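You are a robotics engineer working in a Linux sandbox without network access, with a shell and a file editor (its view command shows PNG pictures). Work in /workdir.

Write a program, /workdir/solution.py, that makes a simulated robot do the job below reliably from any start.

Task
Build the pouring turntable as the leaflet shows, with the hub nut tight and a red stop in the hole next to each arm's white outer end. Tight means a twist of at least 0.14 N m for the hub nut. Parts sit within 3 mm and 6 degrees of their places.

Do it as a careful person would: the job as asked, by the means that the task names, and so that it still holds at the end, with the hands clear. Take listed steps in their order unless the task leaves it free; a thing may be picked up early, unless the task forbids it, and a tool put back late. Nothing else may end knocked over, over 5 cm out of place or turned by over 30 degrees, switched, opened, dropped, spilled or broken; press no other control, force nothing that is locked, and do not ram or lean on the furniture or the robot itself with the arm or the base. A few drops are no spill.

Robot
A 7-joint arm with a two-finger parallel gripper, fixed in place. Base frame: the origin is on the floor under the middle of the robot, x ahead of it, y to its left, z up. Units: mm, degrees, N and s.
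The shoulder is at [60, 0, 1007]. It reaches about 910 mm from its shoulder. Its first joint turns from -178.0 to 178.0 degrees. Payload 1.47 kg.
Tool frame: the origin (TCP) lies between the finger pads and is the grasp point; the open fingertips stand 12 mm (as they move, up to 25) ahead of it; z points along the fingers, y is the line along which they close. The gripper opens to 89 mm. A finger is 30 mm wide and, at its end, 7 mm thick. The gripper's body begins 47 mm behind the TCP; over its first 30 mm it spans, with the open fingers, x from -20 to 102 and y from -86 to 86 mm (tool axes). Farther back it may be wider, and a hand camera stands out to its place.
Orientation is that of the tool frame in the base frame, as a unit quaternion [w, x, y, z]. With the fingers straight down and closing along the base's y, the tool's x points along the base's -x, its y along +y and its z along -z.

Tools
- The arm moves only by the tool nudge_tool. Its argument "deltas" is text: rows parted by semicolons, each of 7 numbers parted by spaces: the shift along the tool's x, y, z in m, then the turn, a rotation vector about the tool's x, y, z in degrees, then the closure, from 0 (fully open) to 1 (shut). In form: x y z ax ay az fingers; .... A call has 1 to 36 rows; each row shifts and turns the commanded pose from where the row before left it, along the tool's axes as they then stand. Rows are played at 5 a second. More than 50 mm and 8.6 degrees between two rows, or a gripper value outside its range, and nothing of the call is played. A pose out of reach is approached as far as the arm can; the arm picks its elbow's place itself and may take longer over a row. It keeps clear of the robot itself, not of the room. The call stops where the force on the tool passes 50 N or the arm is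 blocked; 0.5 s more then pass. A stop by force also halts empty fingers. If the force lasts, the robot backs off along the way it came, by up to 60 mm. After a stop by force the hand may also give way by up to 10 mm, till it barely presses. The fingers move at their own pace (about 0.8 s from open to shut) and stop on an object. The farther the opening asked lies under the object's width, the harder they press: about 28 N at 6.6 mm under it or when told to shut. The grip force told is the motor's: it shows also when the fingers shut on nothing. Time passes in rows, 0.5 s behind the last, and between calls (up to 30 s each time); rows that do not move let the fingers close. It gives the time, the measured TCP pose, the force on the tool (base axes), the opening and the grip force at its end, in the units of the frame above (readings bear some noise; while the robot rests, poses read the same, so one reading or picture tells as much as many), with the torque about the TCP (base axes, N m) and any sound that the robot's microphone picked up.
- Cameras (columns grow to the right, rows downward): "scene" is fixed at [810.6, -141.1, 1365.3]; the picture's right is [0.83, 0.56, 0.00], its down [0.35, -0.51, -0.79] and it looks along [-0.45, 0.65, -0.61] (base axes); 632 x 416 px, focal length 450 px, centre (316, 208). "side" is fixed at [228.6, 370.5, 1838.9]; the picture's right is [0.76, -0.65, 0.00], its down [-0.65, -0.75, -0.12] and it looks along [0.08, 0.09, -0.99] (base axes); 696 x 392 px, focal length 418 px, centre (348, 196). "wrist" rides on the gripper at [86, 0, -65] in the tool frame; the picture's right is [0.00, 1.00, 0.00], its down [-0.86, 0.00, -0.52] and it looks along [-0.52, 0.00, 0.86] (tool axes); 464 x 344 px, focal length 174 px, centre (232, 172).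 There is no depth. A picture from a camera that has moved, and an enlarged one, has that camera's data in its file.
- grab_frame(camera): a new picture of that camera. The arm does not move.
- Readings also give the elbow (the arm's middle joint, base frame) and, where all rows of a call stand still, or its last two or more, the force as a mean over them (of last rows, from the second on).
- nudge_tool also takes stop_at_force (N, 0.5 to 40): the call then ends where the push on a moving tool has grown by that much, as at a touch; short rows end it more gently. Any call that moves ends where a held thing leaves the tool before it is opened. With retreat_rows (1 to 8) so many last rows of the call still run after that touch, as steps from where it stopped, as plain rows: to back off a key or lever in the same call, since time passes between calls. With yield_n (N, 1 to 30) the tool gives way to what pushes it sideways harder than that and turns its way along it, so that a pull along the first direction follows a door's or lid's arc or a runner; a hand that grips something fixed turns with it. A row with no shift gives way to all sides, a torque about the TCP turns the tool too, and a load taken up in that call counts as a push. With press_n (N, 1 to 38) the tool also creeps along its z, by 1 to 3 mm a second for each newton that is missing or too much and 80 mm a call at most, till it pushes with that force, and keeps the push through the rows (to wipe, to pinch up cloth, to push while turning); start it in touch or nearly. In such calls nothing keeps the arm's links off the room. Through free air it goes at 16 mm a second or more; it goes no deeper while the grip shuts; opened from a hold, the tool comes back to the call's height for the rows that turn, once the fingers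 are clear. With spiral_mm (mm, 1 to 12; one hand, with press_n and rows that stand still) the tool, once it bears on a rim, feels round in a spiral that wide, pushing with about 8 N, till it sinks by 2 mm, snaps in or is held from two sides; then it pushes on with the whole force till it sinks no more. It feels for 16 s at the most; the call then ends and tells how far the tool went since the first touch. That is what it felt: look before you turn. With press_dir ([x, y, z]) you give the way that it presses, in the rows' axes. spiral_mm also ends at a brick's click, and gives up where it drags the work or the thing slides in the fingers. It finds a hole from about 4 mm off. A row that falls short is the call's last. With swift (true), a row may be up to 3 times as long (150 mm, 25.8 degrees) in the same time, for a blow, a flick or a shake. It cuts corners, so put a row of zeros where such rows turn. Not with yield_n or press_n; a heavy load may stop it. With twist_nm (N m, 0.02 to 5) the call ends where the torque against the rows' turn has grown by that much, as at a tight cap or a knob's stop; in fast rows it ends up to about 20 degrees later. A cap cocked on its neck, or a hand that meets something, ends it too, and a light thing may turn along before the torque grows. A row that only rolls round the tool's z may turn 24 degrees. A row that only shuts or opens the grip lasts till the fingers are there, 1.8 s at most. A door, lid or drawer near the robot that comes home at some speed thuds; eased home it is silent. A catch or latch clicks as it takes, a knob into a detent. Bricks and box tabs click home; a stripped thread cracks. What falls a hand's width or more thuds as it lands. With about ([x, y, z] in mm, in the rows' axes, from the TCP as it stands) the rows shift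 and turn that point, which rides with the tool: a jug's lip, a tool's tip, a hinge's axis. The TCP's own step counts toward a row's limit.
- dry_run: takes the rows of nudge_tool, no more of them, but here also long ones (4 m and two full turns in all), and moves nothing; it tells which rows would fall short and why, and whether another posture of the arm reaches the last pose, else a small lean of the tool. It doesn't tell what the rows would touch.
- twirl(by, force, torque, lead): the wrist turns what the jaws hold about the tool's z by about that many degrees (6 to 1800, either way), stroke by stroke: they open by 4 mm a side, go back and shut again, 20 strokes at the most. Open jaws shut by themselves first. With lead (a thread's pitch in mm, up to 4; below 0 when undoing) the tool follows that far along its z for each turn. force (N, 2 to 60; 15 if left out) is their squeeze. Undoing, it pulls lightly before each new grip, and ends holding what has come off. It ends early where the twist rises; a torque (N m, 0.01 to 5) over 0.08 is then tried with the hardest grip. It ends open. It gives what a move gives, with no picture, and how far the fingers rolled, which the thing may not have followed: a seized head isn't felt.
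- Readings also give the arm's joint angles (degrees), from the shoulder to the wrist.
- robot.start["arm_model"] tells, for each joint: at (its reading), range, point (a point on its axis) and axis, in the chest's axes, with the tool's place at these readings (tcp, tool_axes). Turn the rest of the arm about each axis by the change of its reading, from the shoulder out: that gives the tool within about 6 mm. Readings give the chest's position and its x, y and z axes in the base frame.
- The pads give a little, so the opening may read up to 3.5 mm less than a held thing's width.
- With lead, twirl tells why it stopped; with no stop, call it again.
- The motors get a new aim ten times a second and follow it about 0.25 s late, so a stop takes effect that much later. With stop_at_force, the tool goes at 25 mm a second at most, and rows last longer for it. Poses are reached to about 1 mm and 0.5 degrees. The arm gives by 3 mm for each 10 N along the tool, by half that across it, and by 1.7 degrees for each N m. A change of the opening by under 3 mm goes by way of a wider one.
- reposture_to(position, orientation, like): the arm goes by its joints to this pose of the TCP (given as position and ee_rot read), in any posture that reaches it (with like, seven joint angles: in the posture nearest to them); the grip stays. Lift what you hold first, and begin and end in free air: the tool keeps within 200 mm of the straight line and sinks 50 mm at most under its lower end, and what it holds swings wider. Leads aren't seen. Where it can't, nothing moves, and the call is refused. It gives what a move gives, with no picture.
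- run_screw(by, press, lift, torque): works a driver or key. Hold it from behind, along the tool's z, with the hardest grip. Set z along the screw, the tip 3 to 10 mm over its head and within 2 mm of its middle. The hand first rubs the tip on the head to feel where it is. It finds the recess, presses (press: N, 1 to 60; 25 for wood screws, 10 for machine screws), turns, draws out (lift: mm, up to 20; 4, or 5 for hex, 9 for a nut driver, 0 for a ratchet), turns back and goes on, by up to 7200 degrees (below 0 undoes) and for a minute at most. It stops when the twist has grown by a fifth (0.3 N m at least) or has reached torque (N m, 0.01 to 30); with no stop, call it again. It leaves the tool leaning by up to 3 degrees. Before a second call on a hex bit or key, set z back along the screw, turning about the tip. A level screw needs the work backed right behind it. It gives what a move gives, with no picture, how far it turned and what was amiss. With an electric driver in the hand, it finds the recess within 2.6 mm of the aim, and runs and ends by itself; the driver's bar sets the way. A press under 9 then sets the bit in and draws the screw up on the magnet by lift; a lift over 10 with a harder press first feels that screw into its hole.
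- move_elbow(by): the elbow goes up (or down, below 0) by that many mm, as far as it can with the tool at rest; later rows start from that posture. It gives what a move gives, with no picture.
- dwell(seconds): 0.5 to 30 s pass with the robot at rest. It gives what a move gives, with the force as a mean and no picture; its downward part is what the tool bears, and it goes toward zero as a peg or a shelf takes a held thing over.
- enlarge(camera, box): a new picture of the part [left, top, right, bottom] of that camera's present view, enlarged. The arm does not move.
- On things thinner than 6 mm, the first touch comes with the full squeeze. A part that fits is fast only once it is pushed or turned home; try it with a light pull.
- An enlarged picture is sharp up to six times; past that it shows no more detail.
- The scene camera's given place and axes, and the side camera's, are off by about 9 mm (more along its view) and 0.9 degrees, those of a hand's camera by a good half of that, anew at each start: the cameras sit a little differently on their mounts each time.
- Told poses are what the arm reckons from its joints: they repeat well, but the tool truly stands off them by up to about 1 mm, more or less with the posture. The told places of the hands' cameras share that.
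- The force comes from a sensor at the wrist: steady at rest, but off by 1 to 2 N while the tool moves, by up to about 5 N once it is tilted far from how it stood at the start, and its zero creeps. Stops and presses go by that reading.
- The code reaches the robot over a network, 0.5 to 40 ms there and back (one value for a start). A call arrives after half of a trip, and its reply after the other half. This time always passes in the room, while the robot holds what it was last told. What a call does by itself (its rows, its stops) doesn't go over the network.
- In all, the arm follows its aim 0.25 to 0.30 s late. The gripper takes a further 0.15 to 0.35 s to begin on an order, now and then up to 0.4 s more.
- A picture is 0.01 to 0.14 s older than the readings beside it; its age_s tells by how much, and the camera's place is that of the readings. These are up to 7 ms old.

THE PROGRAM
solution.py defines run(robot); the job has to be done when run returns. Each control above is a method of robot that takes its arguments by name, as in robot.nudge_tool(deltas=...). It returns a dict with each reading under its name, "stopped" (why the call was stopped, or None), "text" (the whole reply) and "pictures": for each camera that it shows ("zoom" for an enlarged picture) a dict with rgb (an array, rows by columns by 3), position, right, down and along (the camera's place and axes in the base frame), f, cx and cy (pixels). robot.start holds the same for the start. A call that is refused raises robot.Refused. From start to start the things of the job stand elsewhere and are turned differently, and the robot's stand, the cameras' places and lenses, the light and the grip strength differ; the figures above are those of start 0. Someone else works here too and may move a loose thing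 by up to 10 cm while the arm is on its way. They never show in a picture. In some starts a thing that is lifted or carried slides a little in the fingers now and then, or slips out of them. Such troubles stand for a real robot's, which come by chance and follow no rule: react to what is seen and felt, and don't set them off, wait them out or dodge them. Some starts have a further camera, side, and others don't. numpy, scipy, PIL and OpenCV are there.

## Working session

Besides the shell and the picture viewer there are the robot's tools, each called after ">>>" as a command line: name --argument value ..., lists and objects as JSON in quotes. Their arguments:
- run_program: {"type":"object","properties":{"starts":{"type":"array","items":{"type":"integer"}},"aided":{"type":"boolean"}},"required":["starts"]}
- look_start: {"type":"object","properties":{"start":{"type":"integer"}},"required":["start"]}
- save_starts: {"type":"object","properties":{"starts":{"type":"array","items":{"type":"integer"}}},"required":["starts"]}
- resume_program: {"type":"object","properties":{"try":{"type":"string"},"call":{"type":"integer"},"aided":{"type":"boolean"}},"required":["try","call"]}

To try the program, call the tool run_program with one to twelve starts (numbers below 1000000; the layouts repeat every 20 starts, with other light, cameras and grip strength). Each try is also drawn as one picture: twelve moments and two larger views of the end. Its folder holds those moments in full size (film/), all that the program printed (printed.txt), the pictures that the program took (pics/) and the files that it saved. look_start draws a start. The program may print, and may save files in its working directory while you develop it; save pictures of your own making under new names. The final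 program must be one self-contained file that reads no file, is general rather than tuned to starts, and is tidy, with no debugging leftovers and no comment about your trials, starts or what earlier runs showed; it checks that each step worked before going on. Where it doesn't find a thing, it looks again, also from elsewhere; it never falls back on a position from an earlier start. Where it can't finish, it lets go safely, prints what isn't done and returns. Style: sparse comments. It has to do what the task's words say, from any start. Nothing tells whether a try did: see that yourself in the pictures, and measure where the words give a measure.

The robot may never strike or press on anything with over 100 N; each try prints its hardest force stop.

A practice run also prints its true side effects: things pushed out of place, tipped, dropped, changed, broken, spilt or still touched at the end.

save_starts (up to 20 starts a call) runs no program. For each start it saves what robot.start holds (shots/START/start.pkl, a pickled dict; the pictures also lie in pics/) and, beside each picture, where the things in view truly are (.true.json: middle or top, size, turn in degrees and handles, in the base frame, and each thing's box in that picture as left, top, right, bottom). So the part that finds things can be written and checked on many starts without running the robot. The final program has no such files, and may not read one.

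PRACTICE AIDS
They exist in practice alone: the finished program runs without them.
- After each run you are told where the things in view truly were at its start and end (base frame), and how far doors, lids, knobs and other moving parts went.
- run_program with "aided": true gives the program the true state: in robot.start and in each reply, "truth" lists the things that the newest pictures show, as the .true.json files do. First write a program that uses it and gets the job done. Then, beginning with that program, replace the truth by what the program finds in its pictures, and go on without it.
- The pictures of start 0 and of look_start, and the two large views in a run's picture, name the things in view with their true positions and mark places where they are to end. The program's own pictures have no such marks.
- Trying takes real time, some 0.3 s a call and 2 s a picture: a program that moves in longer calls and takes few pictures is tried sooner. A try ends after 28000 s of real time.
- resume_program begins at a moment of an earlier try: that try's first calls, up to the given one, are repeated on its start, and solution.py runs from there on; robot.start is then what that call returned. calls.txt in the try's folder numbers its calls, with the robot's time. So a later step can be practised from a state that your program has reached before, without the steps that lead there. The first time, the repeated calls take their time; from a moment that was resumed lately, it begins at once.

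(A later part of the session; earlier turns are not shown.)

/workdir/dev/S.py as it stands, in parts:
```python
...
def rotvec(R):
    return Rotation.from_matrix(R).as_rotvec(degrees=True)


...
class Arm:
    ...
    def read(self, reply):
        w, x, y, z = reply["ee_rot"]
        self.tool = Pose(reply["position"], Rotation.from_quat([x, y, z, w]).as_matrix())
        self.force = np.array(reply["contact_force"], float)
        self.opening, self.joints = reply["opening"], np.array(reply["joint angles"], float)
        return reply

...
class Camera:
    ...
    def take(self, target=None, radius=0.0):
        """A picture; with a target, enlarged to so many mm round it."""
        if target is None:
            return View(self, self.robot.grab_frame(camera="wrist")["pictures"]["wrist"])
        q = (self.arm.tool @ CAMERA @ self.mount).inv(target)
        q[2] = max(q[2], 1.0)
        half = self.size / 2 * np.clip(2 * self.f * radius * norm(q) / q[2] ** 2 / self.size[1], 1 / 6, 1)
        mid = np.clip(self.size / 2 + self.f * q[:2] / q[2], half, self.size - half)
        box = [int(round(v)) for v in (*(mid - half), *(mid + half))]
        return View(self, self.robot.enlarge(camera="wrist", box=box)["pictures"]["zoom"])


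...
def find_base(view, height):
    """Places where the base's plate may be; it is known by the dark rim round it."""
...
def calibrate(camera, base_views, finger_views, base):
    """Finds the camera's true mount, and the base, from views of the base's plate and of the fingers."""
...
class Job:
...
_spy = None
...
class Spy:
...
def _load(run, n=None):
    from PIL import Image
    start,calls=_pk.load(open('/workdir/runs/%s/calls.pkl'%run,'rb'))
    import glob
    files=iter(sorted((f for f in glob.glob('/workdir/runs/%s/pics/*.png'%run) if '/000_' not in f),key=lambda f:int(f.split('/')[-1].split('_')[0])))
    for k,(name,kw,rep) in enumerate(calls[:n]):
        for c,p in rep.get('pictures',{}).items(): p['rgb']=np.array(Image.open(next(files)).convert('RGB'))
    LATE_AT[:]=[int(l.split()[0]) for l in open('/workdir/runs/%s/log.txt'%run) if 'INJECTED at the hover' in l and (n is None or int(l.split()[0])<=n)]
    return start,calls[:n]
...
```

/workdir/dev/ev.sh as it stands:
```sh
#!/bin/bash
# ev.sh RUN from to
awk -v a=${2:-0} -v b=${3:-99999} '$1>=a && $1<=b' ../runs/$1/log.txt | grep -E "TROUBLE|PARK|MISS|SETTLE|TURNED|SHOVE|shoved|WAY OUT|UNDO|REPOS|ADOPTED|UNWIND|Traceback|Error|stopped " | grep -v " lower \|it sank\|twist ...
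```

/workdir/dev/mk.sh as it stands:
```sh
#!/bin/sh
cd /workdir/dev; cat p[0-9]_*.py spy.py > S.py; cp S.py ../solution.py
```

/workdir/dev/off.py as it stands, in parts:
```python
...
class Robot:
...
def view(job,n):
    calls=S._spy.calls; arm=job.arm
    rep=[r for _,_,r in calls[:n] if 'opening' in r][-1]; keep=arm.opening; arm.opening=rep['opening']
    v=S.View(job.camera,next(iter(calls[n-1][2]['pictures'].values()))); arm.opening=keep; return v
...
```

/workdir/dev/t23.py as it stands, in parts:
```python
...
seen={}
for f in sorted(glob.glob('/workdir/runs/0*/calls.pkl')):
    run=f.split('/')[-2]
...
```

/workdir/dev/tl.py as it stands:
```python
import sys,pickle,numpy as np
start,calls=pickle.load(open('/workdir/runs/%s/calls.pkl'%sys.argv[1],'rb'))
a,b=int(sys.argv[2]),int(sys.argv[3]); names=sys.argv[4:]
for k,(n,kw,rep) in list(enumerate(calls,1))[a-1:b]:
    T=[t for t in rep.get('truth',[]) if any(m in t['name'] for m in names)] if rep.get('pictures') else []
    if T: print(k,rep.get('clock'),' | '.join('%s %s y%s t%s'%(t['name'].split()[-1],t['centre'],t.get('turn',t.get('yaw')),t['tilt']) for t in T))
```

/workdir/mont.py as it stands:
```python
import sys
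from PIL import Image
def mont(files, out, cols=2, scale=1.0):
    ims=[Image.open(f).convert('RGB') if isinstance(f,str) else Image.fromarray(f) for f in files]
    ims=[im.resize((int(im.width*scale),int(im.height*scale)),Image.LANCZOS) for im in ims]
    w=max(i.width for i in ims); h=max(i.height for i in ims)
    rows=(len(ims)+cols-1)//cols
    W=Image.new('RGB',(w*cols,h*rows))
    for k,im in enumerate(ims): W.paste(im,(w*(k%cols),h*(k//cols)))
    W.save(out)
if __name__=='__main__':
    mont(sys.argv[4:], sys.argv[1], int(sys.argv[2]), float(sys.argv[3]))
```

```bash
cd /workdir/dev; head -270 p6_job.py
```

```text
# ---------------------------------------------------------------- the job

TRAVEL = 130.0
TIGHT, PITCH, THREAD_TURN = 0.25, 1.25, 1500


def look_pose(target, yaw, tilt, distance):
    """The tool's pose that puts the target in the middle of the picture."""
    R = tool_turn(yaw, tilt)
    return pulled_in(Pose(target - distance * R @ CAMERA.axis - R @ CAMERA.p, R))


def over(point, yaw, height):
    """The tool's pose that puts the camera so high over a point."""
    R = tool_turn(yaw, np.interp(norm((point - SHOULDER)[:2]), (400, 650, 830), (8, 20, 38)))
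    return pulled_in(Pose(point + height * Z - R @ CAMERA.p, R))


class Job:
    def __init__(self, robot):
        self.robot, self.arm = robot, Arm(robot)
        self.camera = Camera(robot, self.arm)
        self.bench, self.height = None, 900.0
        self.held, self.grasp = None, None
        self.unsure, self.tried = False, []

    def go(self, tool):
        if self.held:
            stopped = self.arm.travel(tool, self.low_way(tool), 26)
        else:
            stopped = self.arm.travel(tool, lambda pose: raised(pose, self.height), 40)
        if stopped:
            raise Trouble("a move was cut short: %s" % stopped)

    def low_way(self, goal):
        """A part is carried just clear of the others, and away from the table's edge."""
        board, plate, ends = self.bench.board, self.bench.plate, np.array([self.arm.tool.p, goal.p])
        load = np.vstack([self.grasp.inv(self.held.kind.body)] + [corners(*box) for box in hand_boxes(self.arm.opening)])

        def bend(pose):
            depth = min(-50, *(board.inv(ends)[:, 1] + norm((ends - pose.p)[:, :2])))
            pose += max(0, depth - board.inv(pose.p)[1]) * board.R[:, 1]
            floor = board.p[2] + np.interp(norm((pose(load) - plate.p)[:, :2]), (155, 210), (100, 48))
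            return pose + max(0, *(floor - pose(load)[:, 2])) * Z

        return bend

    # ------------------------------------------------------------ looking

    def find_bench(self):
        """Looks for the base from one place after another, first where the scene camera points."""
        scene = self.robot.start["pictures"]["scene"]
        ahead = bearing(scene["position"] + scene["along"] * (750 - scene["position"][2]) / scene["along"][2])
        for yaw in wrap(ahead + np.array([0, -20, 20, -45, 45, -90, 90])).clip(-130, 130):
            with suppress(Trouble):
                self.go(Pose((SHOULDER + 470 * level(yaw)) * [1, 1, 0] + 1100 * Z, tool_turn(yaw, 31)))
                first = self.camera.take()
                self.bench = Bench(find_board(first, self.measure_base(first)))
                self.height = self.bench.board.p[2] + TRAVEL
                return
        raise Trouble("the base was not found")

    def measure_base(self, first):
        """The place of the base that the first picture shows; the camera is calibrated on it."""
        arm, camera = self.arm, self.camera
        camera.mount = Pose(0 * Z)
        for base in find_base(first, 760):
            camera.mount, views, fingers = Pose(0 * Z), [camera.take(base, 110)], []
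            base, share = calibrate(camera, views, [], base)
            if share > 0.7:
                for turn, tilt in ((95, 0), (0, 22), (-95, 0)):
                    self.go(look_pose(base, bearing(base) + turn, tilt, 240 + tilt))
                    views.append(camera.take(base, 115))
                    fingers.append(camera.take(arm.tool(5 * Z), 45))
                base, share = calibrate(camera, views, fingers, base)
                note("calibrated", base, share, camera.mount.p)
                if share > 0.9:
                    return base
                break
        raise Trouble("the base is not in view")

    def survey(self):
        board = self.bench.board
        self.arm.set_opening(MAX_OPENING)
        R = board.R @ tool_turn(90, 20)
        self.go(pulled_in(Pose(board(np.array([0, -70, 450])) - R @ CAMERA.p, R)))
        self.bench.scan([self.camera.take(board(np.array([u, v, 0])), 140) for u in (-350, 0, 350) for v in (50, -130)])
        note("survey", self.bench)

    def inspect(self, point, half=100.0, aside=110):
        """Renews what is known round a point, from above and from one side."""
        point = np.array([*point[:2], self.bench.board.p[2]])
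        self.arm.set_opening(MAX_OPENING)
        yaw, views = bearing(point), []
        side = aside * level(yaw + np.copysign(90, wrap(bearing(self.bench.plate.p) - yaw)))
        for shift in (side, 0 * side):
            self.go(over(point + shift, yaw, 245))
            views.append(self.camera.take(point + 10 * Z, half + 15))
        self.bench.scan(views[1:], views[:1], point, half)
        note("inspect", self.bench, point)

    def tries(self, part):
        return sum(norm(part.middle - place) < 12 for place in self.tried)

    def search(self, kind):
        """The loose parts of a kind; if none looks promising, the bench is looked over, at last from near by."""
        def lacking():
            return all(self.tries(part) > 2 for part in bench.known(kind))

        bench = self.bench
        if lacking():
            self.survey()
        if kind is STOP and not bench.known(kind):
            self.turn_platter(45)
        for u, v in ((0, -130), (0, 60), (230, -150), (430, -150), (430, 60), (220, 60),
                     (-220, 60), (-430, 60), (-430, -150), (-230, -150)):
            if lacking():
                self.inspect(bench.board(np.array([u, v, 0])), 125)
        if not bench.known(kind):
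            raise Trouble("no loose %s was found" % kind.name)
        return bench.known(kind)

    def track(self, root, views, reach=0, front=()):
        """The pictured pose of the cage or the platter, which may have turned by up to reach."""
        arms = [seat.offset for seat in self.bench.fitted if seat.kind is BEAM]
        kind = Deck(arms) if root.kind is PLATTER else CAGE
        guess = best_turn(kind, root.pose, views, np.arange(-reach, reach + 1))
        pose, share = fit(kind, guess, views, (1.5, 1.5, 0.3, 0.02, 0.02, 3), front=front)
        note("track", kind.name, share, pose.p - root.pose.p, rotvec(pose.R @ root.pose.R.T)[2], _err(root.kind, pose, True), views[0])
        if share < 0.35:
            raise Trouble("the %s is not where it was" % kind.name)
        self.bench.follow(root, pose)
        return pose

    def find_again(self):
        """Finds the turntable, in case it has been shifted."""
        bench = self.bench
        top = bench.platter if bench.platter.filled else bench.base
        self.arm.set_opening(MAX_OPENING)
        self.go(over(top.pose.p, bearing(top.pose.p), 300))
        view = self.camera.take(top.pose.p, 210)
        guesses = (top.pose + [x, y, 0] for x, y in product(range(-105, 106, 15), repeat=2))
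        pose, share = max((fit(top.kind, guess, [view], (10, 10, 0.1, 0.02, 0.02, 0.02), spans=(10, 5, 2))
                           for guess in guesses), key=lambda f: f[1])
        note("AGAIN", share, pose.p - top.pose.p, view)
        if share > (0.4 if top is bench.platter else 0.6) and norm(pose.p - top.pose.p) > 3:
            bench.base.offset += (pose.p - top.pose.p) * [1, 1, 0]

    # ------------------------------------------------------------ taking a part

    def choose(self, seats):
        """A part and a seat that it can be brought to; the farthest seats go first."""
        parts = sorted(self.search(seats[0].kind), key=lambda part: self.tries(part) - part.share)
        seats = sorted(seats, key=lambda seat: -norm((seat.pose.p - SHOULDER)[:2]))
        best = (np.inf, parts[0], seats[0])
        for seat in seats:
            for part in parts:
                if best[0] > 1.2 and self.tries(part) == self.tries(parts[0]):
                    best = min(best, (plan_grasp(self.bench, part, seat.goal)[0], part, seat), key=lambda b: b[0])
            if best[0] < np.inf:
                break
        return best[1:]

    def look_at(self, part):
        """The part, or what has to come off it first, freshly measured from near by."""
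        self.tried.append(part.middle)
        self.inspect(part.middle, max(100, part.kind.radius + 40), 110 if self.tries(part) % 2 else -110)
        near = [p for p in self.bench.known(part.kind) if norm((p.middle - part.middle)[:2]) < 25]
        if not near:
            raise Trouble("the %s is no longer there" % part.kind.name)
        return self.bench.topmost(min(near, key=lambda p: norm(p.middle - part.middle)))

    def take(self, part, goal, axial=False):
        """Grips a part so that it can be brought to goal, and lifts it if it is free; False if there is no such grasp."""
        arm, kind = self.arm, part.kind
        cost, grasp, opening = plan_grasp(self.bench, part, goal, axial)
        if grasp is None:
            return False
        note("plan", kind.name, cost, opening, grasp.inv(kind.grip), between(grasp.axis, -Z), posture(part.pose @ grasp))
        arm.set_opening(opening)
        self.go(part.pose @ grasp @ Pose(-BACK * Z))
        view = self.camera.take(part.middle, kind.radius + 14)
        slack = np.array(kind.slack) * [0.4, 0.4, 0.05, 0.1, 0.1, 0.5]
        pose, share = fit(kind, part.pose, [view], slack, front=self.bench.overhead(part.middle))
        note("pregrasp", kind.name, share, pose.p - part.pose.p, rotvec(pose.R @ part.pose.R.T), view)
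        if unseen(self.bench, part, part.pose @ grasp):
            pose = part.pose
        elif share < 0.42 or norm(pose(kind.middle) - part.middle) > 5:
            raise Trouble("the %s has moved" % kind.name)
        tool = view.command(pose @ grasp)
        arm.move(tool @ Pose(-0.75 * BACK * Z))
        arm.move(tool, step=4, stop_at_force=5)
        if not alike(arm.tool, tool, 3, 3):
            arm.move(tool @ Pose(-BACK * Z))
            self.bench.wanted_gap += 1
            raise Trouble("the fingers met something by the %s" % kind.name)
        arm.grip(0)
        note("gripped", arm.opening, arm.force)
        self.bench.loose = self.bench.others(part)
        if kind is BALL:
            grasp = turned_about(kind.middle, tool_turn(0) @ grasp.R.T) @ grasp
        self.held, self.grasp, self.bench.wanted_gap = part, grasp, 1.0
        if not self.holds():
            self.let_go(-tool.axis)
            raise Trouble("the grip missed the %s" % kind.name)
        if self.bench.threaded(part):
            return True
        shift = self.bench.way_out(part, tool)
        if shift.any(): note("WAY OUT", shift)
        clear = arm.tool + shift + 3 * Z
        if arm.play(line(arm.tool, arm.tool + 3 * Z) + line(arm.tool + 3 * Z, clear, 8) * int(shift.any())
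                    + line(clear, clear + 22 * Z, 8)):
            raise Trouble("the %s did not come up" % kind.name)
        return True

    def holds(self):
        return self.held is not None and -5 < self.arm.opening - self.held.kind.width < 2.5

    def let_go(self, away=Z):
        self.arm.grip(self.held.kind.width + RELEASE)
        self.held = None
        self.arm.move(self.arm.tool + BACK * away, step=10, rest=2)

    def park(self):
        """Sets the held part down, if need be where it lay."""
        part, bench = self.held, self.bench
        goals = (best_seating(bench, part.kind, self.grasp, pose) for pose in bench.parkings(part))
        tool = next(filter(None, goals), part.pose) @ self.grasp
        note("PARK", tool.p, between(tool.axis, -Z), between((tool @ self.grasp.inv).axis, Z))
        self.go(tool + 25 * Z)
        self.arm.move(tool + 8 * Z, step=8)
        self.arm.move(tool + -8 * Z, step=1.5, rest=0, stop_at_force=2.5)
        note("  down", self.arm.tool.p - tool.p, self.arm.force)
        self.let_go(-tool.axis)
        self.inspect(tool.p, max(100, part.kind.radius + 40))

    # ------------------------------------------------------------ fitting it

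    def in_hand(self):
        """Renews the grasp from a picture of the held part, and gives that picture."""
        kind, grasp = self.held.kind, self.grasp
        view = self.camera.take((self.arm.tool @ grasp.inv)(kind.middle), kind.radius + 14)
        slack = (4, 0.4, 4, 1, 8, 1) if kind is not BALL else (4, 0.4, 4, 0.01, 0.01, 0.01)
        pose, share = max((fit(kind, view.tool @ grasp.inv, [view], slack, view.tool.R, spans)
                           for spans in ((2, 1, 0.5, 0.3), (8, 5, 3, 2, 1, 0.5, 0.3))), key=lambda f: f[1])
        note("inhand", kind.name, share, (view.tool.inv @ pose)(kind.middle) - grasp.inv(kind.middle), rotvec(view.tool.R.T @ pose.R @ grasp.R), view)
        if share < 0.8 * kind.least_share or not self.holds():
            raise Trouble("the %s has slipped in the fingers" % kind.name)
        shift = pose(kind.middle) - (view.tool @ grasp.inv)(kind.middle)
        if kind.round and norm(shift) < 2.5:
            # One picture tells the distance of a small part less well than the grip does.
            sight = unit(pose(kind.middle) - view.pose.p)
            pose += -dot(shift, sight) * sight
        self.grasp = pose.inv @ view.tool
        return view

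    def line_up(self, seat):
        """Holds the part over its seat; gives the tool's pose that seats it."""
        arm, kind = self.arm, seat.kind
        for _ in range(4):
            goal = best_seating(self.bench, kind, self.grasp, seat.goal)
            if goal is None:
                break
            hover = goal @ self.grasp + (kind.entry + 14) * Z
            if alike(hover, arm.tool, 20, 12):
                arm.move(hover, step=8, rest=2)
            else:
                self.go(hover)
            goal, view = seat.parent.pose.inv @ goal, self.in_hand()
            parent = self.find_parent(seat, [Part(kind, view.tool @ self.grasp.inv)])
```

```bash
cd /workdir/dev; tail -n +271 p6_job.py; cat off.py t22.py
```

```text
            tool = view.command(parent @ goal @ self.grasp)
            if kind is NUT and (between(tool.axis, -Z) > 3 or norm(self.grasp.p[:2]) > 2.5):
                break
            if alike(tool + (arm.tool.p - tool.p) * Z, arm.tool, 4, 3):
                return tool
        raise Trouble("the %s cannot be seated as it is held" % kind.name)

    def find_parent(self, seat, front):
        """The pose of the part that bears a seat, from a new picture; the platter hides the base."""
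        kind, near = seat.parent.kind, seat.parent.pose
        if seat.kind is PLATTER:
            return near
        view = self.camera.take(seat.pose.p, 45 if kind is BEAM else 110)
        if kind in (CAGE, PLATTER):
            return self.track(seat.root, [view], 0, front)
        pose, share = fit(kind, near, [view], (1.5, 1.5, 0.3, 0.02, 0.02, 3), front=front * (kind is BEAM))
        note("  parent", kind.name, share, pose.p - near.p, rotvec(pose.R @ near.R.T)[2], view)
        if share < 0.35:
            raise Trouble("the %s is not where it was" % kind.name)
        return pose

    def lower(self, kind, tool):
        """Feels the part down into its seat, and tells whether it got there."""
        arm = self.arm
        arm.move(tool + (kind.entry + 4) * Z, step=8, rest=1)
        stopped = arm.move(tool + -kind.sink * Z, step=2.5, rest=0, stop_at_force=kind.touch)
        note("lower", arm.tool.p - tool.p, arm.force, (stopped or "")[:30])
        if kind is NUT:
            arm.play([], rest=3, press_n=10, press_dir=(-tool.R[2]).tolist(), spiral_mm=3)
            note("spiral", arm.tool.p - tool.p, arm.force)
        off = arm.tool.p - tool.p
        return self.holds() and off[2] < (2 if kind is NUT else 3.5) and norm(off[:2]) < 4.5

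    def insert(self, seat):
        for shift in 1.5 * np.array([0 * Z, 0 * Z, Y, -Y, X, -X]):
            if self.lower(seat.kind, self.line_up(seat) + seat.pose.R @ shift):
                return
            note("MISS")
            self.arm.move(self.arm.tool + 12 * Z, step=4)
            if not self.holds():
                raise Trouble("the %s has slipped out" % seat.kind.name)
        raise Trouble("the %s does not go into its seat" % seat.kind.name)

    def leave_in(self, seat):
        """Lets go of a seated part, the nut once it is tight, and sees that it stays."""
        if seat is seat.root:
            self.bench.follow(seat, self.arm.tool @ self.grasp.inv)
        if seat.kind is NUT:
            self.tighten()
        self.let_go()
        seat.filled = True
        view = self.camera.take(seat.middle, max(seat.kind.radius + 14, 60))
        if not self.sits(seat, self.track(seat.root, [view], 8), [view]):
            self.audit()

    def tighten(self):
        """Runs the nut down till it is tight; one that binds early or never is taken off again."""
        rolled = 0
        for _ in range(6):
            reply = self.arm.read(self.robot.twirl(by=1800, force=15, torque=TIGHT, lead=PITCH))
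            rolled += reply["fingers rolled"]
            note("twirl", self.arm.tool.p, reply["text"].split("fingers rolled")[-1].replace("\n", " "))
            if "torque" in (reply["stopped"] or ""):
                if rolled > THREAD_TURN:
                    return
                break
        for _ in range(3):
            if not self.holds():
                reply = self.arm.read(self.robot.twirl(by=-1800, force=15, torque=2 * TIGHT, lead=-PITCH))
                note("UNDO", self.arm.tool.p, self.arm.opening, reply["text"].split("fingers rolled")[-1].replace("\n", " "))
        raise Trouble("the hub nut does not run down tight")

    def turn_platter(self, angle):
        """Turns the platter by one of its arms, to uncover what stands beneath them."""
        arm, bench, self.unsure = self.arm, self.bench, True
        self.look_over()
        holds = Pose.stack([seat.pose @ Pose([-18, 0, 5], tool_turn(turn)) @ Pose(-fingertip(30) * Z)
                            for seat in bench.fitted if seat.kind is BEAM for turn in (0, 180)])
        paths = [turned_about(bench.plate.p, rot(turn * Z)) @ holds for turn in np.linspace(0, angle, 12)]
        k = sum(pose_cost(path) for path in paths).argmin()
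        arm.set_opening(31)
        self.go(holds[k] + BACK * Z)
        arm.move(holds[k], step=4, stop_at_force=5)
        if alike(arm.tool, holds[k], 3, 3):
            arm.play([path[k] for path in paths[1:]], rest=3, stop_at_force=10)
        note("TURNED", arm.tool.p - paths[-1][k].p, arm.force)
        arm.move(arm.tool + BACK * Z, step=10)
        bench.follow(bench.platter, turned_about(bench.plate.p, rot(angle * Z)) @ bench.platter.pose)
        self.audit()
        self.unsure = False

    def shove(self, part):
        run = plan_shove(self.bench, part)
        note("SHOVE", len(run))
        if len(run) > 2:
            self.arm.set_opening(0)
            self.go(run[0] @ Pose(-BACK * Z))
            self.arm.move(run[0], step=4, stop_at_force=5)
            if alike(self.arm.tool, run[0], 3, 3):
                self.arm.move(run[-1], step=4, stop_at_force=6)
            note("  shoved", self.arm.tool.p - run[0].p, self.arm.force)
            self.arm.move(self.arm.tool @ Pose(-BACK * Z), step=10)
            self.inspect(part.middle, 150)

    def settle(self, seat):
        """Presses an arm that has tipped flat again, between its pins."""
        point, yaw = seat.pose(np.array([-24, 0, 14])), heading(seat.pose.R[:, 0])
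        tools = Pose.stack([Pose(point, tool_turn(yaw + turn, tilt)) for turn in (0, 180) for tilt in (0, 10, 20)])
        tool = tools[pose_cost(tools).argmin()] @ Pose(-fingertip(0) * Z)
        self.arm.set_opening(0)
        self.go(tool + BACK * Z)
        self.arm.move(tool + -3 * Z, step=2.5, stop_at_force=8)
        note("SETTLE", self.arm.tool.p - tool.p)
        self.arm.move(tool + BACK * Z)

    # ------------------------------------------------------------ checking the work

    def sits(self, seat, root, views):
        """Whether the pictures, in which the cage or the platter has the pose root, show a part in its seat."""
        kind, near = seat.kind, root @ seat.root.pose.inv @ seat.pose
        if seat is seat.root or kind is NUT and not seat.filled:
            return seat is seat.root
        if kind is BALL:
            return BALL.in_ring(near.p, views)
        pose, share = fit(kind, near, views, (2, 2, 2, 4, 4, 3))
        off, tilt = pose(kind.middle) - near(kind.middle), between(pose.axis, Z)
        if seat.filled or share > .3: note("  sits", kind.name, share, pose(kind.middle) - near(kind.middle), tilt, views[0])
        return bool(share > kind.least_share and max(norm(off[:2]), abs(off[2])) < 3 and tilt < (7 if kind is STOP else 3.5))

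    def look_over(self):
        """The seats of the turntable whose parts are seen from two sides; the platter hides the cage."""
        bench, views = self.bench, []
        root = bench.platter if bench.platter.filled else bench.cage
        self.arm.set_opening(MAX_OPENING)
        for turn in (90, -90):
            self.go(look_pose(root.middle, bearing(root.middle) + turn, -10, 235))
            views.append(self.camera.take(root.middle, 120 if root is bench.platter else 75))
        pose = self.track(root, views, 44 if root is bench.platter else 29)
        return [seat for seat in bench.seats if (self.sits(seat, pose, views) if seat.root is root else seat.filled)]

    def audit(self):
        """Renews which seats are filled."""
        bench, filled = self.bench, self.look_over()
        tipped = [seat for seat in bench.fitted if seat.kind is BEAM and seat not in filled]
        for seat in tipped:
            self.settle(seat)
        if tipped:
            filled = self.look_over()
        lost = any(seat not in filled for seat in bench.fitted)
        for seat in bench.seats:
            seat.filled = seat in filled
        note("audit", "".join("x" if s.filled else "." for s in bench.seats))
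        bench.loose = [p for p in bench.loose if all(norm(p.middle - seat.middle) > 8 for seat in filled)]
        if lost:
            self.inspect(bench.plate.p, 140)

    def recover(self):
        """Frees the hand after a trouble, and looks at what may have changed."""
        if self.holds():
            self.park()
        elif self.held:
            self.held, self.unsure = None, True
            self.survey()
        if not self.bench.platter.filled:
            self.clear_way()
        if self.unsure:
            self.unsure = False
            self.find_again()
            if self.bench.cage.filled:
                self.audit()
            self.inspect(self.bench.plate.p, 140)

    def move_aside(self, part):
        """Sets a part down where it can be gripped better; failing that, makes room round it."""
        bench = self.bench
        if bench.threaded(part):
            raise Trouble("the hub nut hangs on its thread")
        ways = [part, Part(EDGEWISE, part.pose)] if part.kind is BEAM else [part]
        if any(self.take(way, pose) for way in ways for pose in bench.parkings(way)):
            return self.park()
        angle = bench.freeing_turn(part)
        if abs(angle) > 8:
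            self.turn_platter(np.clip(angle, -60, 60))
        elif part.kind is BEAM:
            self.shove(part)
        raise Trouble("there is no grasp on the %s" % part.kind.name)

    def clear_way(self):
        """Deals with one part that is in the way, and tells whether there was any."""
        for part in self.bench.loose:
            if self.tries(part) < 2 and self.bench.in_the_way(part):
                part = self.look_at(part)
                if not self.bench.adopt(part):
                    self.move_aside(part)
                return True
        return False

    def step(self):
        """Fits the next part, or makes ready for that."""
        bench = self.bench
        kind = bench.free[0].kind
        seats = [seat for seat in bench.free if seat.kind is kind]
        part, seat = self.choose(seats)
        part = self.look_at(part)
        if bench.adopt(part):
            return
        ready = part.kind is kind and (kind is not NUT or between(part.pose.axis, Z) < 8)
        if not (ready and self.take(part, seat.goal, axial=kind is NUT)):
            return self.move_aside(part)
        self.unsure = True
        if bench.threaded(part):
            self.arm.play([], rest=3, press_n=10)
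        else:
            self.insert(seat)
        self.leave_in(seat)
        if kind not in (CAGE, PLATTER) and all(seat.filled for seat in seats):
            self.audit()
        self.unsure = False

    def build(self):
        """Fills the seats in the leaflet's order, as long as there is progress."""
        self.find_bench()
        self.survey()
        trouble, most, tries = None, 0, 0
        while trouble or self.bench.free:
            if len(self.bench.fitted) > most:
                most, tries = len(self.bench.fitted), 0
            tries += 1
            if tries > 16:
                raise trouble or Trouble("there is no progress")
            try:
                if trouble:
                    self.recover()
                    trouble = None
                elif not self.clear_way():
                    self.step()
            except (Trouble, self.robot.Refused) as error:
                note("TROUBLE", error)
                trouble = error

    def give_up(self, trouble):
        missing = [seat.kind.name for seat in self.bench.free] if self.bench else ["everything"]
        print("Not done: %s. Still to be fitted: %s." % (trouble, ", ".join(missing)))
        with suppress(Trouble, self.robot.Refused):
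            if self.holds():
                self.park()
            self.arm.move(pulled_in(raised(self.arm.tool, self.height)))


def run(robot):
    job = Job(robot)
    try:
        job.build()
    except (Trouble, robot.Refused) as trouble:
        job.give_up(trouble)
import sys,types,traceback; sys.path.insert(0,'/workdir'); import S, numpy as np
from mont import mont
class End(Exception): pass
class Robot:
    Refused=RuntimeError
    def __getattr__(s,n):
        def f(**kw): raise End(n)
        return f
def play(run,n=None,log='/tmp/off.txt'):
    """Replays a try offline up to call n; gives the job and the frames at that moment."""
    if log: open(log,'w').close()
    start,past=S._load(run,n); S._spy=S.Spy(Robot(),log=log,past=past,start=start)
    job=S.Job(S._spy); frames={}
    try: job.build()
    except Exception as e:
        if not isinstance(e,End): traceback.print_exc()
        for f,_ in traceback.walk_tb(e.__traceback__): frames[f.f_code.co_name]=types.SimpleNamespace(**f.f_locals)
    return job,frames
def view(job,n):
    calls=S._spy.calls; arm=job.arm
    rep=[r for _,_,r in calls[:n] if 'opening' in r][-1]; keep=arm.opening; arm.opening=rep['opening']
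    v=S.View(job.camera,next(iter(calls[n-1][2]['pictures'].values()))); arm.opening=keep; return v
def draw(v,parts=(),z=1.5,gamma=0.7):
    import cv2
    im=cv2.resize((255*(v.rgb/255)**gamma).astype(np.uint8),None,fx=z,fy=z,interpolation=cv2.INTER_CUBIC)
    for kind,pose in parts:
        P=pose(kind.outline(pose.inv(v.pose.p))[:,:3]); ok=v.shows(P)
        for u,o in zip((v.pixels(P)+.5)*z,ok): cv2.circle(im,tuple(int(k) for k in u.clip(-9999,9999)),1 if z>1.2 else 0,(0,255,0) if o else (0,90,255),-1)
    return im
if __name__=='__main__': play(sys.argv[1],int(sys.argv[2]) if sys.argv[2:] else None,None)
import off,S,sys,cv2,numpy as np
from S import *
calls=[]; cal=S.calibrate
def hook(camera,bv,fv,base):
    out=cal(camera,bv,fv,base); calls.append((bv,fv,base,out,camera.mount)); print(len(bv),base,out,camera.mount.p,rotvec(camera.mount.R)); return out
S.calibrate=hook
job,fr=off.play(sys.argv[1],13)
bv,fv,base,out,mount=calls[-1]
ims=[]
class F(Kind):
    def __init__(s,o): s.o=o
    def outline(s,eye): return finger_edges(s.o)
for v in bv: ims.append(off.draw(v,[(BASE,Pose(out[0]))],z=1))
for v in fv[:2]: ims.append(off.draw(v,[(F(v.opening),v.tool)],z=1))
cv2.imwrite('/tmp/m.png',np.vstack([np.hstack(ims[i:i+3]) for i in range(0,6,3)])[...,::-1])
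```

```bash
cd /workdir/dev; ./mk.sh; cat > t24.py <<'E'
import off,S,sys,glob,re,numpy as np,types
from S import *
seen={}
for f in sorted(glob.glob('/workdir/runs/0*/calls.pkl')):
    run=f.split('/')[-2]
    if run>='014' and 'calibrated' in open(f.replace('calls.pkl','log.txt')).read(300): seen[int(run.split('start')[1])]=run
for n,run in sorted(seen.items()):
    if n%2!=int(sys.argv[1]): continue
    line=open('/workdir/runs/%s/log.txt'%run).readline(); last=int(line.split()[0])
    old=line.split('calibrated')[1].strip()
    start,past=S._load(run,last); S._spy=S.Spy(off.Robot(),log='/tmp/x.txt',past=past,start=start); job=S.Job(S._spy); S._spy.calls=list(past)
    pics=[k+1 for k,c in enumerate(past) if c[0] in('grab_frame','enlarge')]
    V=[off.view(job,k) for k in pics]
    first=V[0]; bv=[V[1]]+V[2::2]; fv=V[3::2]
    base=find_base(first,760)[0]
    b1,s1=calibrate(job.camera,bv[:1],[],base)
    b,s=calibrate(job.camera,bv,fv,b1)
    print(n,len(V),'first',b1,'%.2f'%s1,'->',b,'%.2f'%s,job.camera.mount.p,rotvec(job.camera.mount.R),' WAS',old,flush=True)
E
(python t24.py 0 > /tmp/a0.txt 2>&1 &  python t24.py 1 > /tmp/a1.txt 2>&1; wait); cat /tmp/a0.txt /tmp/a1.txt | sort -n
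```

```text
        ~~~~~~~~~~~~~~~~~~~~~~~~^^^
        ~~~~~~~~~~~~~~~~~~~~~~~~^^^
    old=line.split('calibrated')[1].strip()
    old=line.split('calibrated')[1].strip()
  File "/workdir/dev/t24.py", line 10, in <module>
  File "/workdir/dev/t24.py", line 10, in <module>
IndexError: list index out of range
IndexError: list index out of range
Traceback (most recent call last):
Traceback (most recent call last):
```

```bash
cd /workdir/dev; ./ev.sh 026_start34 | tail -80
```

```text
 37   48 T INJECTED at the hover, 0 mm off
 49   64 ADOPTED cage
218  344 T INJECTED at the hover, 0 mm off
251  559 T the platter is not where it was
279  608 T INJECTED at the hover, 0 mm off
306  661 PARK [582.8 442.4 773.5] 32.00 0.00
373  759 T INJECTED at the hover, 6 mm off
397  808 T the arm has moved
407  826 PARK [603.9 403.  770.8] 0.00 0.00
410  830   stopped nudge_tool stopped in row 1: the held thing left the tool; the commanded pose is 
476  935 MISS
493  967 SETTLE [1.4 0.7 4. ]
578 1106 TURNED [-0.2 -0.6  0.2] [-0.2  0.  -0.1]
584 1121 T there is no grasp on the stop
        x8
```

```bash
cd /workdir/dev; sed -i "s/line=open('\/workdir\/runs\/%s\/log.txt'%run).readline()/line=[l for l in open('\/workdir\/runs\/%s\/log.txt'%run) if 'calibrated' in l][0]/" t24.py
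(python t24.py 0 > /tmp/a0.txt 2>&1 &  python t24.py 1 > /tmp/a1.txt 2>&1; wait); cat /tmp/a0.txt /tmp/a1.txt | sort -n
```

```text
0 8 first [389.6 555.7 763.6] 1.00 -> [389.6 557.9 761.5] 0.99 [-1.9 -1.   1.9] [-0.  -0.1  0.4]  WAS [389.6 557.9 761.5] 0.99 [-1.9 -1.   1.9]
3 8 first [420.3 527.5 757.5] 1.00 -> [422.7 524.5 762.3] 1.00 [ 3.1  2.  -4.7] [0.2 0.3 0.1]  WAS [422.7 524.5 762.3] 1.00 [ 3.1  2.  -4.7]
5 8 first [352.1 592.6 762.4] 1.00 -> [351.7 593.5 762.1] 0.99 [-0.9  0.4  0.1] [-0.2  0.2 -0.1]  WAS [351.7 593.5 762.1] 0.99 [-0.9  0.4  0.1]
6 8 first [493.9 521.3 760.4] 1.00 -> [495.6 522.8 763. ] 1.00 [-0.1 -0.4 -3.1] [-0.6  0.5  0.1]  WAS [495.6 522.8 763. ] 1.00 [-0.1 -0.4 -3.1]
9 9 first [388.3 408.8 770.2] 0.00 -> [387.5 417.4 762. ] 0.95 [-2.4 -5.4  4.2] [-0.  -0.4  0.6]  WAS [387.5 417.4 762. ] 1.00 [-2.3 -5.4  4.2]
11 8 first [319.2 489.3 761.3] 1.00 -> [319.  487.1 762. ] 1.00 [ 0.8  0.8 -1.5] [0.1 0.1 0. ]  WAS [319.  487.1 762. ] 1.00 [ 0.8  0.8 -1.5]
12 8 first [352.3 528.1 768.8] 1.00 -> [352.6 522.7 762.7] 0.98 [3.5 4.7 5.7] [ 0.   0.5 -0.4]  WAS [352.6 522.7 762.7] 0.98 [3.5 4.7 5.7]
13 8 first [389.4 490.5 756.9] 1.00 -> [386.6 489.  761.2] 1.00 [-1.9  1.8 -5. ] [-0.2 -0.  -0.2]  WAS [386.6 489.  761.2] 1.00 [-1.9  1.8 -5. ]
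14 8 first [459.  554.7 761.6] 1.00 -> [460.5 558.9 762. ] 1.00 [-0.5 -3.  -0.6] [ 0.2 -0.2 -0.2]  WAS [460.5 558.9 762. ] 1.00 [-0.5 -3.  -0.6]
15 8 first [459.9 485.2 768.3] 1.00 -> [459.7 488.1 762.1] 0.99 [-0.6 -1.1  5.9] [-0.1 -0.1 -0.6]  WAS [459.7 488.1 762.1] 0.99 [-0.6 -1.1  5.9]
17 11 first [390.6 487.4 780. ] 0.00 -> [387.6 487.  761.7] 0.98 [-2.6  3.5  7.7] [-0.2  0.5 -0. ]  WAS [387.8 487.1 761.8] 1.00 [-2.6  3.4  7.7]
18 8 first [358.8 459.4 766.3] 1.00 -> [352.8 451.4 761.9] 0.99 [-1.5  6.4  3.8] [-0.1 -0.1  0.1]  WAS [352.8 451.4 761.8] 0.99 [-1.5  6.4  3.8]
19 8 first [353.6 454.8 749.5] 1.00 -> [352.9 451.7 761.2] 1.00 [  3.2  -0.5 -12.3] [-0.4  0.5  0.1]  WAS [352.9 451.7 761.2] 1.00 [  3.2  -0.5 -12.3]
20 8 first [388.  554.  762.7] 1.00 -> [389.8 558.5 762.9] 1.00 [-0.7 -2.2 -0.1] [-0.2 -0.  -0.3]  WAS [389.8 558.5 762.9] 1.00 [-0.7 -2.2 -0.1]
21 8 first [456.5 487.9 756.1] 1.00 -> [458.6 488.  762.5] 1.00 [ 1.7 -0.6 -6.6] [-0.   0.  -0.1]  WAS [458.6 488.  762.5] 1.00 [ 1.7 -0.6 -6.6]
22 8 first [322.2 488.7 766. ] 1.00 -> [318.2 488.1 761.6] 0.98 [-2.9 -0.1  4.1] [-0.3 -0.2  0. ]  WAS [318.2 488.1 761.6] 0.98 [-2.9 -0.1  4.1]
23 8 first [420.8 512.4 763. ] 1.00 -> [423.1 521.5 761.8] 1.00 [-1.8 -7.6  0.2] [-0.2 -0.2 -0.6]  WAS [423.1 521.5 761.8] 1.00 [-1.8 -7.6  0.2]
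24 8 first [388.6 492.  755.8] 1.00 -> [387.4 488.  762.1] 1.00 [-2.   4.4 -5.9] [ 0.1 -0.   0.1]  WAS [387.4 488.  762.1] 1.00 [-2.   4.4 -5.9]
25 8 first [351.1 587.5 760.4] 1.00 -> [354.6 592.3 762. ] 1.00 [ 0.3 -4.7 -1.8] [-0.5 -0.2 -0. ]  WAS [354.6 592.3 762. ] 1.00 [ 0.3 -4.7 -1.8]
26 8 first [495.8 523.2 764.7] 1.00 -> [495.2 523.  762.3] 0.99 [0.8 1.7 2.2] [ 0.1 -0.4 -0.3]  WAS [495.2 523.  762.3] 0.99 [0.8 1.7 2.2]
27 8 first [423.  453.3 767.1] 1.00 -> [423.6 453.2 762.3] 0.98 [-0.4 -0.1  5.1] [ 0.3  0.5 -0. ]  WAS [423.6 453.2 762.3] 0.98 [-0.4 -0.1  5.1]
28 8 first [494.5 522.5 760.8] 1.00 -> [495.2 522.3 762.1] 0.99 [-0.   0.7 -1.6] [ 0.2 -0.2  0.1]  WAS [495.2 522.3 762.1] 0.99 [-0.   0.7 -1.6]
29 8 first [392.3 421.7 759.7] 1.00 -> [389.5 418.4 763.2] 1.00 [-1.5  2.9 -3.8] [-0.3  0.1 -0.1]  WAS [389.5 418.4 763.2] 1.00 [-1.5  2.9 -3.8]
30 8 first [387.9 490.8 766.7] 1.00 -> [387.6 488.  761.8] 1.00 [0.7 1.8 4.5] [0.2 0.  0.5]  WAS [387.6 488.  761.8] 1.00 [0.7 1.8 4.5]
31 8 first [319.8 488.7 771.1] 1.00 -> [318.7 488.7 762.3] 1.00 [-1.5 -0.7  8. ] [ 0.4 -0.1 -0. ]  WAS [318.7 488.7 762.3] 1.00 [-1.5 -0.7  8. ]
32 8 first [346.6 522.7 773.9] 1.00 -> [351.6 522.7 762. ] 0.99 [ 4.5 -3.  11. ] [-0.   0.1  0.3]  WAS [351.6 522.7 762. ] 0.99 [ 4.5 -3.  11. ]
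33 8 first [396.8 489.2 755.5] 1.00 -> [390.4 487.3 762.1] 1.00 [-5.9  4.6 -6.8] [-0.1  0.  -0. ]  WAS [390.4 487.3 762.1] 1.00 [-5.9  4.6 -6.8]
34 8 first [453.4 555.2 763.8] 1.00 -> [459.8 559.2 761.9] 0.99 [ 3.2 -5.8  1.4] [ 0.3  0.4 -0.2]  WAS [459.8 559.2 761.9] 0.99 [ 3.2 -5.8  1.4]
35 8 first [457.6 494.  760.6] 1.00 -> [459.9 487.8 761.8] 0.99 [ 4.3  5.  -1. ] [-0.4  0.4  0.1]  WAS [459.9 487.8 761.8] 0.99 [ 4.3  5.  -1. ]
36 8 first [322.7 496.4 760.4] 1.00 -> [319.4 487.8 761.6] 0.99 [ 0.3  6.1 -2.1] [-0.4 -0.2  0.5]  WAS [319.4 487.8 761.6] 0.99 [ 0.3  6.1 -2.1]
37 8 first [391.7 487.7 753.6] 1.00 -> [388.1 487.  762.3] 1.00 [-1.6  3.6 -9.1] [ 0.7 -0.2 -0.3]  WAS [388.1 487.  762.3] 1.00 [-1.6  3.6 -9.1]
38 8 first [357.1 453.8 767.6] 1.00 -> [353.9 453.1 762.2] 0.99 [-1.1  1.2  5. ] [ 0.1 -0.1  0.1]  WAS [353.9 453.1 762.2] 0.99 [-1.1  1.2  5. ]
39 8 first [359. 453. 754.] 1.00 -> [353.  452.4 762.3] 0.99 [-6.2  2.2 -8.4] [-0.2  0.4 -0.1]  WAS [353.  452.4 762.3] 0.99 [-6.2  2.2 -8.4]
40 8 first [389.6 557.1 756.4] 1.00 -> [387.9 558.4 762.1] 1.00 [-2.1  1.1 -6.2] [ 0.1  0.7 -0.3]  WAS [387.9 558.4 762.1] 1.00 [-2.1  1.1 -6.2]
42 8 first [320.1 487.2 760.8] 1.00 -> [316.2 487.7 761.8] 1.00 [-3.5  0.1 -1.2] [ 0.1 -0.3  0.6]  WAS [316.2 487.7 761.8] 1.00 [-3.5  0.1 -1.2]
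44 8 first [384.2 487.1 767.3] 1.00 -> [389.3 488.8 762.1] 1.00 [ 2.6 -3.9  4. ] [0.8 0.2 0.3]  WAS [389.3 488.8 762.1] 1.00 [ 2.6 -3.9  4. ]
46 8 first [493.8 519.5 781.1] 1.00 -> [493.7 522.2 762. ] 0.97 [-3.2 -1.9 19.4] [0.3 0.1 0.4]  WAS [493.7 522.2 762. ] 0.97 [-3.2 -1.9 19.4]
47 8 first [421.5 457.6 765. ] 1.00 -> [424.4 451.  760.8] 0.96 [5.5 2.3 4.1] [-0.1  0.2  0.2]  WAS [422.6 450.4 770.2] 0.82 [ 0.8  6.3 -4.6]
```

```bash
cd /workdir/dev; awk '$1>=545' ../runs/026_start34/log.txt | cut -c1-220 | head -70; python tl.py 026_start34 1 640 stop | tail -30
```

```text
549 1050 inspect stop:92(e1) [314.  535.2 741.9]
549 1050 plan stop 0.15 29 [ 0.   0.  17.5] 0.00 [516.1   1.1  45.6  18.6]
552 1054 pregrasp stop 0.93 [ 0.2 -0.3 -0.1] [-0.5 -0.7  0. ] <pic 552>
555 1059 gripped 16.00 [-0.2  0.2  0.2]
559 1065 inhand stop 0.91 [-0.9 -0.1  0.1] [-0.3 -0.2 -0. ] <pic 559>
560 1065   parent arm 0.95 [0.6 0.7 0.1] 0.13 <pic 560>
562 1068 lower [-0.2 -0.5  0.2] [-0.1  0.3  0.1] 
565 1072 track platter 0.73 [ 1.   0.5 -0. ] -0.18 yaw_err -0.6 <pic 565>
565 1072   sits stop 0.82 [-0.8 -1.  -1.5] 0.07 <pic 565>
570 1078 inspect stop:99(e1 t91/91) [562.8 664.4 741.9]
575 1095 track platter 0.69 [-0.9  0.2 -0. ] 0.45 yaw_err -0.1 <pic 572>
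575 1095   sits hub nut 0.81 [-0.3 -0.4  0.7] 0.17 <pic 572>
575 1095   sits arm 0.80 [-0.   0.1  0. ] 0.26 <pic 572>
575 1095   sits arm 0.70 [ 0.3 -0.6  0.1] 0.13 <pic 572>
575 1095   sits arm 0.94 [0.1 0.5 0.2] 0.09 <pic 572>
575 1095   sits arm 0.70 [-0.1  0.1 -0.3] 0.69 <pic 572>
575 1095   sits stop 0.77 [-0.3  0.2  0.1] 0.64 <pic 572>
575 1095   sits stop 0.81 [ 0.2  0.1 -0.1] 3.26 <pic 572>
575 1095   sits stop 0.77 [ 0.  -0.9 -0.2] 3.61 <pic 572>
578 1106 TURNED [-0.2 -0.6  0.2] [-0.2  0.  -0.1]
584 1121 track platter 0.70 [-0.1  0.   0.1] 2.26 yaw_err 0.2 <pic 581>
584 1121   sits hub nut 0.79 [-0.1 -0.5  0.5] 0.32 <pic 581>
584 1121   sits arm 0.77 [-0.   0.2 -0.2] 0.73 <pic 581>
584 1121   sits arm 0.79 [-0.  -0.4  0.1] 0.68 <pic 581>
584 1121   sits arm 0.90 [0.5 0.5 0. ] 0.22 <pic 581>
584 1121   sits arm 0.79 [-0.  -0.1  0.2] 0.19 <pic 581>
584 1121   sits stop 0.77 [-0.1  0.5 -0.2] 0.78 <pic 581>
584 1121   sits stop 0.73 [ 0.2 -0.4  0.1] 1.51 <pic 581>
584 1121   sits stop 0.74 [-0.2 -0.3  0.1] 0.19 <pic 581>
584 1121 audit xxxxxxxxxxxxxxxx.x
584 1121 TROUBLE there is no grasp on the stop
588 1128 inspect stop:99(e1 t91/91) [563.1 664.5 741.9]
588 1128 TROUBLE there is no grasp on the stop
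592 1137 inspect stop:100(e1 t91/91) [563.1 664.6 741.9]
592 1137 TROUBLE there is no grasp on the stop
599 1145 survey stop:94(e1 t93/91)
603 1150 inspect  [367.7 467.3 741.9]
607 1154 inspect stop:97(e1 t93/91) [501.9 601.7 741.9]
611 1159 inspect  [516.2 290.8 741.9]
615 1162 inspect  [657.5 149.2 741.9]
619 1166 inspect  [806.4 297.6 741.9]
623 1170 inspect  [658.1 445.9 741.9]
627 1175 inspect  [346.8 757.5 741.9]
631 1178 inspect  [199.1 906.1 741.9]
636 1182 inspect  [ 49.7 757.3 741.9]
640 1186 inspect  [190.8 616.2 741.9]
644 1192 inspect stop:99(e1 t91/91) [563.4 664.3 741.9]
644 1192 TROUBLE there is no grasp on the stop
651 1200 survey stop:95(e1 t94/91)
655 1205 inspect  [367.9 467.5 741.9]
659 1209 inspect stop:97(e1 t94/91) [502.2 601.8 741.9]
663 1214 inspect  [516.5 290.9 741.9]
669 1219 inspect  [657.7 149.2 741.9]
675 1225 inspect  [806.5 297.2 741.9]
679 1229 inspect  [658.1 445.9 741.9]
684 1235 inspect  [346.7 757.6 741.9]
689 1239 inspect  [199.  906.4 741.9]
694 1243 inspect  [ 49.6 757.4 741.9]
698 1248 inspect  [190.9 616.2 741.9]
702 1252 inspect stop:99(e1 t91/91) [563.4 664.6 741.9]
702 1252 TROUBLE there is no grasp on the stop
709 1261 survey stop:95(e1 t94/91)
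713 1265 inspect  [367.8 467.3 741.9]
717 1270 inspect stop:95(e1 t94/91) [502.2 601.7 741.9]
721 1274 inspect  [516.3 290.6 741.9]
727 1279 inspect  [657.5 148.9 741.9]
733 1285 inspect  [806.5 297.  741.9]
737 1290 inspect  [658.1 445.8 741.9]
741 1294 inspect  [346.6 757.6 741.9]
745 1297 inspect  [199.  905.9 741.9]
586 None stop [466.0, 436.0, 807.0] y62.0 t0 | stop [453.0, 682.0, 807.0] y-22.0 t0 | stop [583.0, 567.0, 807.0] y-174.0 t0 | stop [559.0, 660.0, 749.0] y135.0 t91
588 None stop [466.0, 436.0, 807.0] y62.0 t0 | stop [453.0, 682.0, 807.0] y-22.0 t0 | stop [583.0, 567.0, 807.0] y-174.0 t0 | stop [559.0, 660.0, 749.0] y135.0 t91
590 None stop [466.0, 436.0, 807.0] y62.0 t0 | stop [453.0, 682.0, 807.0] y-22.0 t0 | stop [583.0, 567.0, 807.0] y-174.0 t0 | stop [559.0, 660.0, 749.0] y135.0 t91
592 None stop [466.0, 436.0, 807.0] y62.0 t0 | stop [453.0, 682.0, 807.0] y-22.0 t0 | stop [583.0, 567.0, 807.0] y-174.0 t0 | stop [559.0, 660.0, 749.0] y135.0 t91
594 None stop [466.0, 436.0, 807.0] y62.0 t0 | stop [453.0, 682.0, 807.0] y-22.0 t0 | stop [583.0, 567.0, 807.0] y-174.0 t0 | stop [559.0, 660.0, 749.0] y135.0 t91
595 None stop [466.0, 436.0, 807.0] y62.0 t0 | stop [453.0, 682.0, 807.0] y-22.0 t0 | stop [583.0, 567.0, 807.0] y-174.0 t0 | stop [559.0, 660.0, 749.0] y135.0 t91
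596 None stop [466.0, 436.0, 807.0] y62.0 t0 | stop [453.0, 682.0, 807.0] y-22.0 t0 | stop [583.0, 567.0, 807.0] y-174.0 t0 | stop [559.0, 660.0, 749.0] y135.0 t91
597 None stop [466.0, 436.0, 807.0] y62.0 t0 | stop [453.0, 682.0, 807.0] y-22.0 t0 | stop [583.0, 567.0, 807.0] y-174.0 t0 | stop [559.0, 660.0, 749.0] y135.0 t91
598 None stop [466.0, 436.0, 807.0] y62.0 t0 | stop [453.0, 682.0, 807.0] y-22.0 t0 | stop [583.0, 567.0, 807.0] y-174.0 t0 | stop [559.0, 660.0, 749.0] y135.0 t91
599 None stop [466.0, 436.0, 807.0] y62.0 t0 | stop [453.0, 682.0, 807.0] y-22.0 t0 | stop [583.0, 567.0, 807.0] y-174.0 t0 | stop [559.0, 660.0, 749.0] y135.0 t91
601 None stop [466.0, 436.0, 807.0] y62.0 t0 | stop [453.0, 682.0, 807.0] y-22.0 t0 | stop [583.0, 567.0, 807.0] y-174.0 t0 | stop [559.0, 660.0, 749.0] y135.0 t91
603 None stop [466.0, 436.0, 807.0] y62.0 t0 | stop [453.0, 682.0, 807.0] y-22.0 t0 | stop [583.0, 567.0, 807.0] y-174.0 t0 | stop [559.0, 660.0, 749.0] y135.0 t91
605 None stop [466.0, 436.0, 807.0] y62.0 t0 | stop [453.0, 682.0, 807.0] y-22.0 t0 | stop [583.0, 567.0, 807.0] y-174.0 t0 | stop [559.0, 660.0, 749.0] y135.0 t91
607 None stop [466.0, 436.0, 807.0] y62.0 t0 | stop [453.0, 682.0, 807.0] y-22.0 t0 | stop [583.0, 567.0, 807.0] y-174.0 t0 | stop [559.0, 660.0, 749.0] y135.0 t91
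609 None stop [466.0, 436.0, 807.0] y62.0 t0 | stop [453.0, 682.0, 807.0] y-22.0 t0 | stop [583.0, 567.0, 807.0] y-174.0 t0 | stop [559.0, 660.0, 749.0] y135.0 t91
611 None stop [466.0, 436.0, 807.0] y62.0 t0 | stop [453.0, 682.0, 807.0] y-22.0 t0 | stop [583.0, 567.0, 807.0] y-174.0 t0 | stop [559.0, 660.0, 749.0] y135.0 t91
613 None stop [466.0, 436.0, 807.0] y62.0 t0 | stop [453.0, 682.0, 807.0] y-22.0 t0 | stop [583.0, 567.0, 807.0] y-174.0 t0 | stop [559.0, 660.0, 749.0] y135.0 t91
615 None stop [466.0, 436.0, 807.0] y62.0 t0 | stop [453.0, 682.0, 807.0] y-22.0 t0 | stop [583.0, 567.0, 807.0] y-174.0 t0 | stop [559.0, 660.0, 749.0] y135.0 t91
617 None stop [466.0, 436.0, 807.0] y62.0 t0 | stop [453.0, 682.0, 807.0] y-22.0 t0 | stop [583.0, 567.0, 807.0] y-174.0 t0 | stop [559.0, 660.0, 749.0] y135.0 t91
619 None stop [466.0, 436.0, 807.0] y62.0 t0 | stop [453.0, 682.0, 807.0] y-22.0 t0 | stop [583.0, 567.0, 807.0] y-174.0 t0 | stop [559.0, 660.0, 749.0] y135.0 t91
621 None stop [466.0, 436.0, 807.0] y62.0 t0 | stop [453.0, 682.0, 807.0] y-22.0 t0 | stop [583.0, 567.0, 807.0] y-174.0 t0 | stop [559.0, 660.0, 749.0] y135.0 t91
623 None stop [466.0, 436.0, 807.0] y62.0 t0 | stop [453.0, 682.0, 807.0] y-22.0 t0 | stop [583.0, 567.0, 807.0] y-174.0 t0 | stop [559.0, 660.0, 749.0] y135.0 t91
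625 None stop [466.0, 436.0, 807.0] y62.0 t0 | stop [453.0, 682.0, 807.0] y-22.0 t0 | stop [583.0, 567.0, 807.0] y-174.0 t0 | stop [559.0, 660.0, 749.0] y135.0 t91
627 None stop [466.0, 436.0, 807.0] y62.0 t0 | stop [453.0, 682.0, 807.0] y-22.0 t0 | stop [583.0, 567.0, 807.0] y-174.0 t0 | stop [559.0, 660.0, 749.0] y135.0 t91
629 None stop [466.0, 436.0, 807.0] y62.0 t0 | stop [453.0, 682.0, 807.0] y-22.0 t0 | stop [583.0, 567.0, 807.0] y-174.0 t0 | stop [559.0, 660.0, 749.0] y135.0 t91
631 None stop [466.0, 436.0, 807.0] y62.0 t0 | stop [453.0, 682.0, 807.0] y-22.0 t0 | stop [583.0, 567.0, 807.0] y-174.0 t0 | stop [559.0, 660.0, 749.0] y135.0 t91
633 None stop [466.0, 436.0, 807.0] y62.0 t0 | stop [453.0, 682.0, 807.0] y-22.0 t0 | stop [583.0, 567.0, 807.0] y-174.0 t0 | stop [559.0, 660.0, 749.0] y135.0 t91
636 None stop [466.0, 436.0, 807.0] y62.0 t0 | stop [453.0, 682.0, 807.0] y-22.0 t0 | stop [583.0, 567.0, 807.0] y-174.0 t0 | stop [559.0, 660.0, 749.0] y135.0 t91
638 None stop [466.0, 436.0, 807.0] y62.0 t0 | stop [453.0, 682.0, 807.0] y-22.0 t0 | stop [583.0, 567.0, 807.0] y-174.0 t0 | stop [559.0, 660.0, 749.0] y135.0 t91
640 None stop [466.0, 436.0, 807.0] y62.0 t0 | stop [453.0, 682.0, 807.0] y-22.0 t0 | stop [583.0, 567.0, 807.0] y-174.0 t0 | stop [559.0, 660.0, 749.0] y135.0 t91
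```

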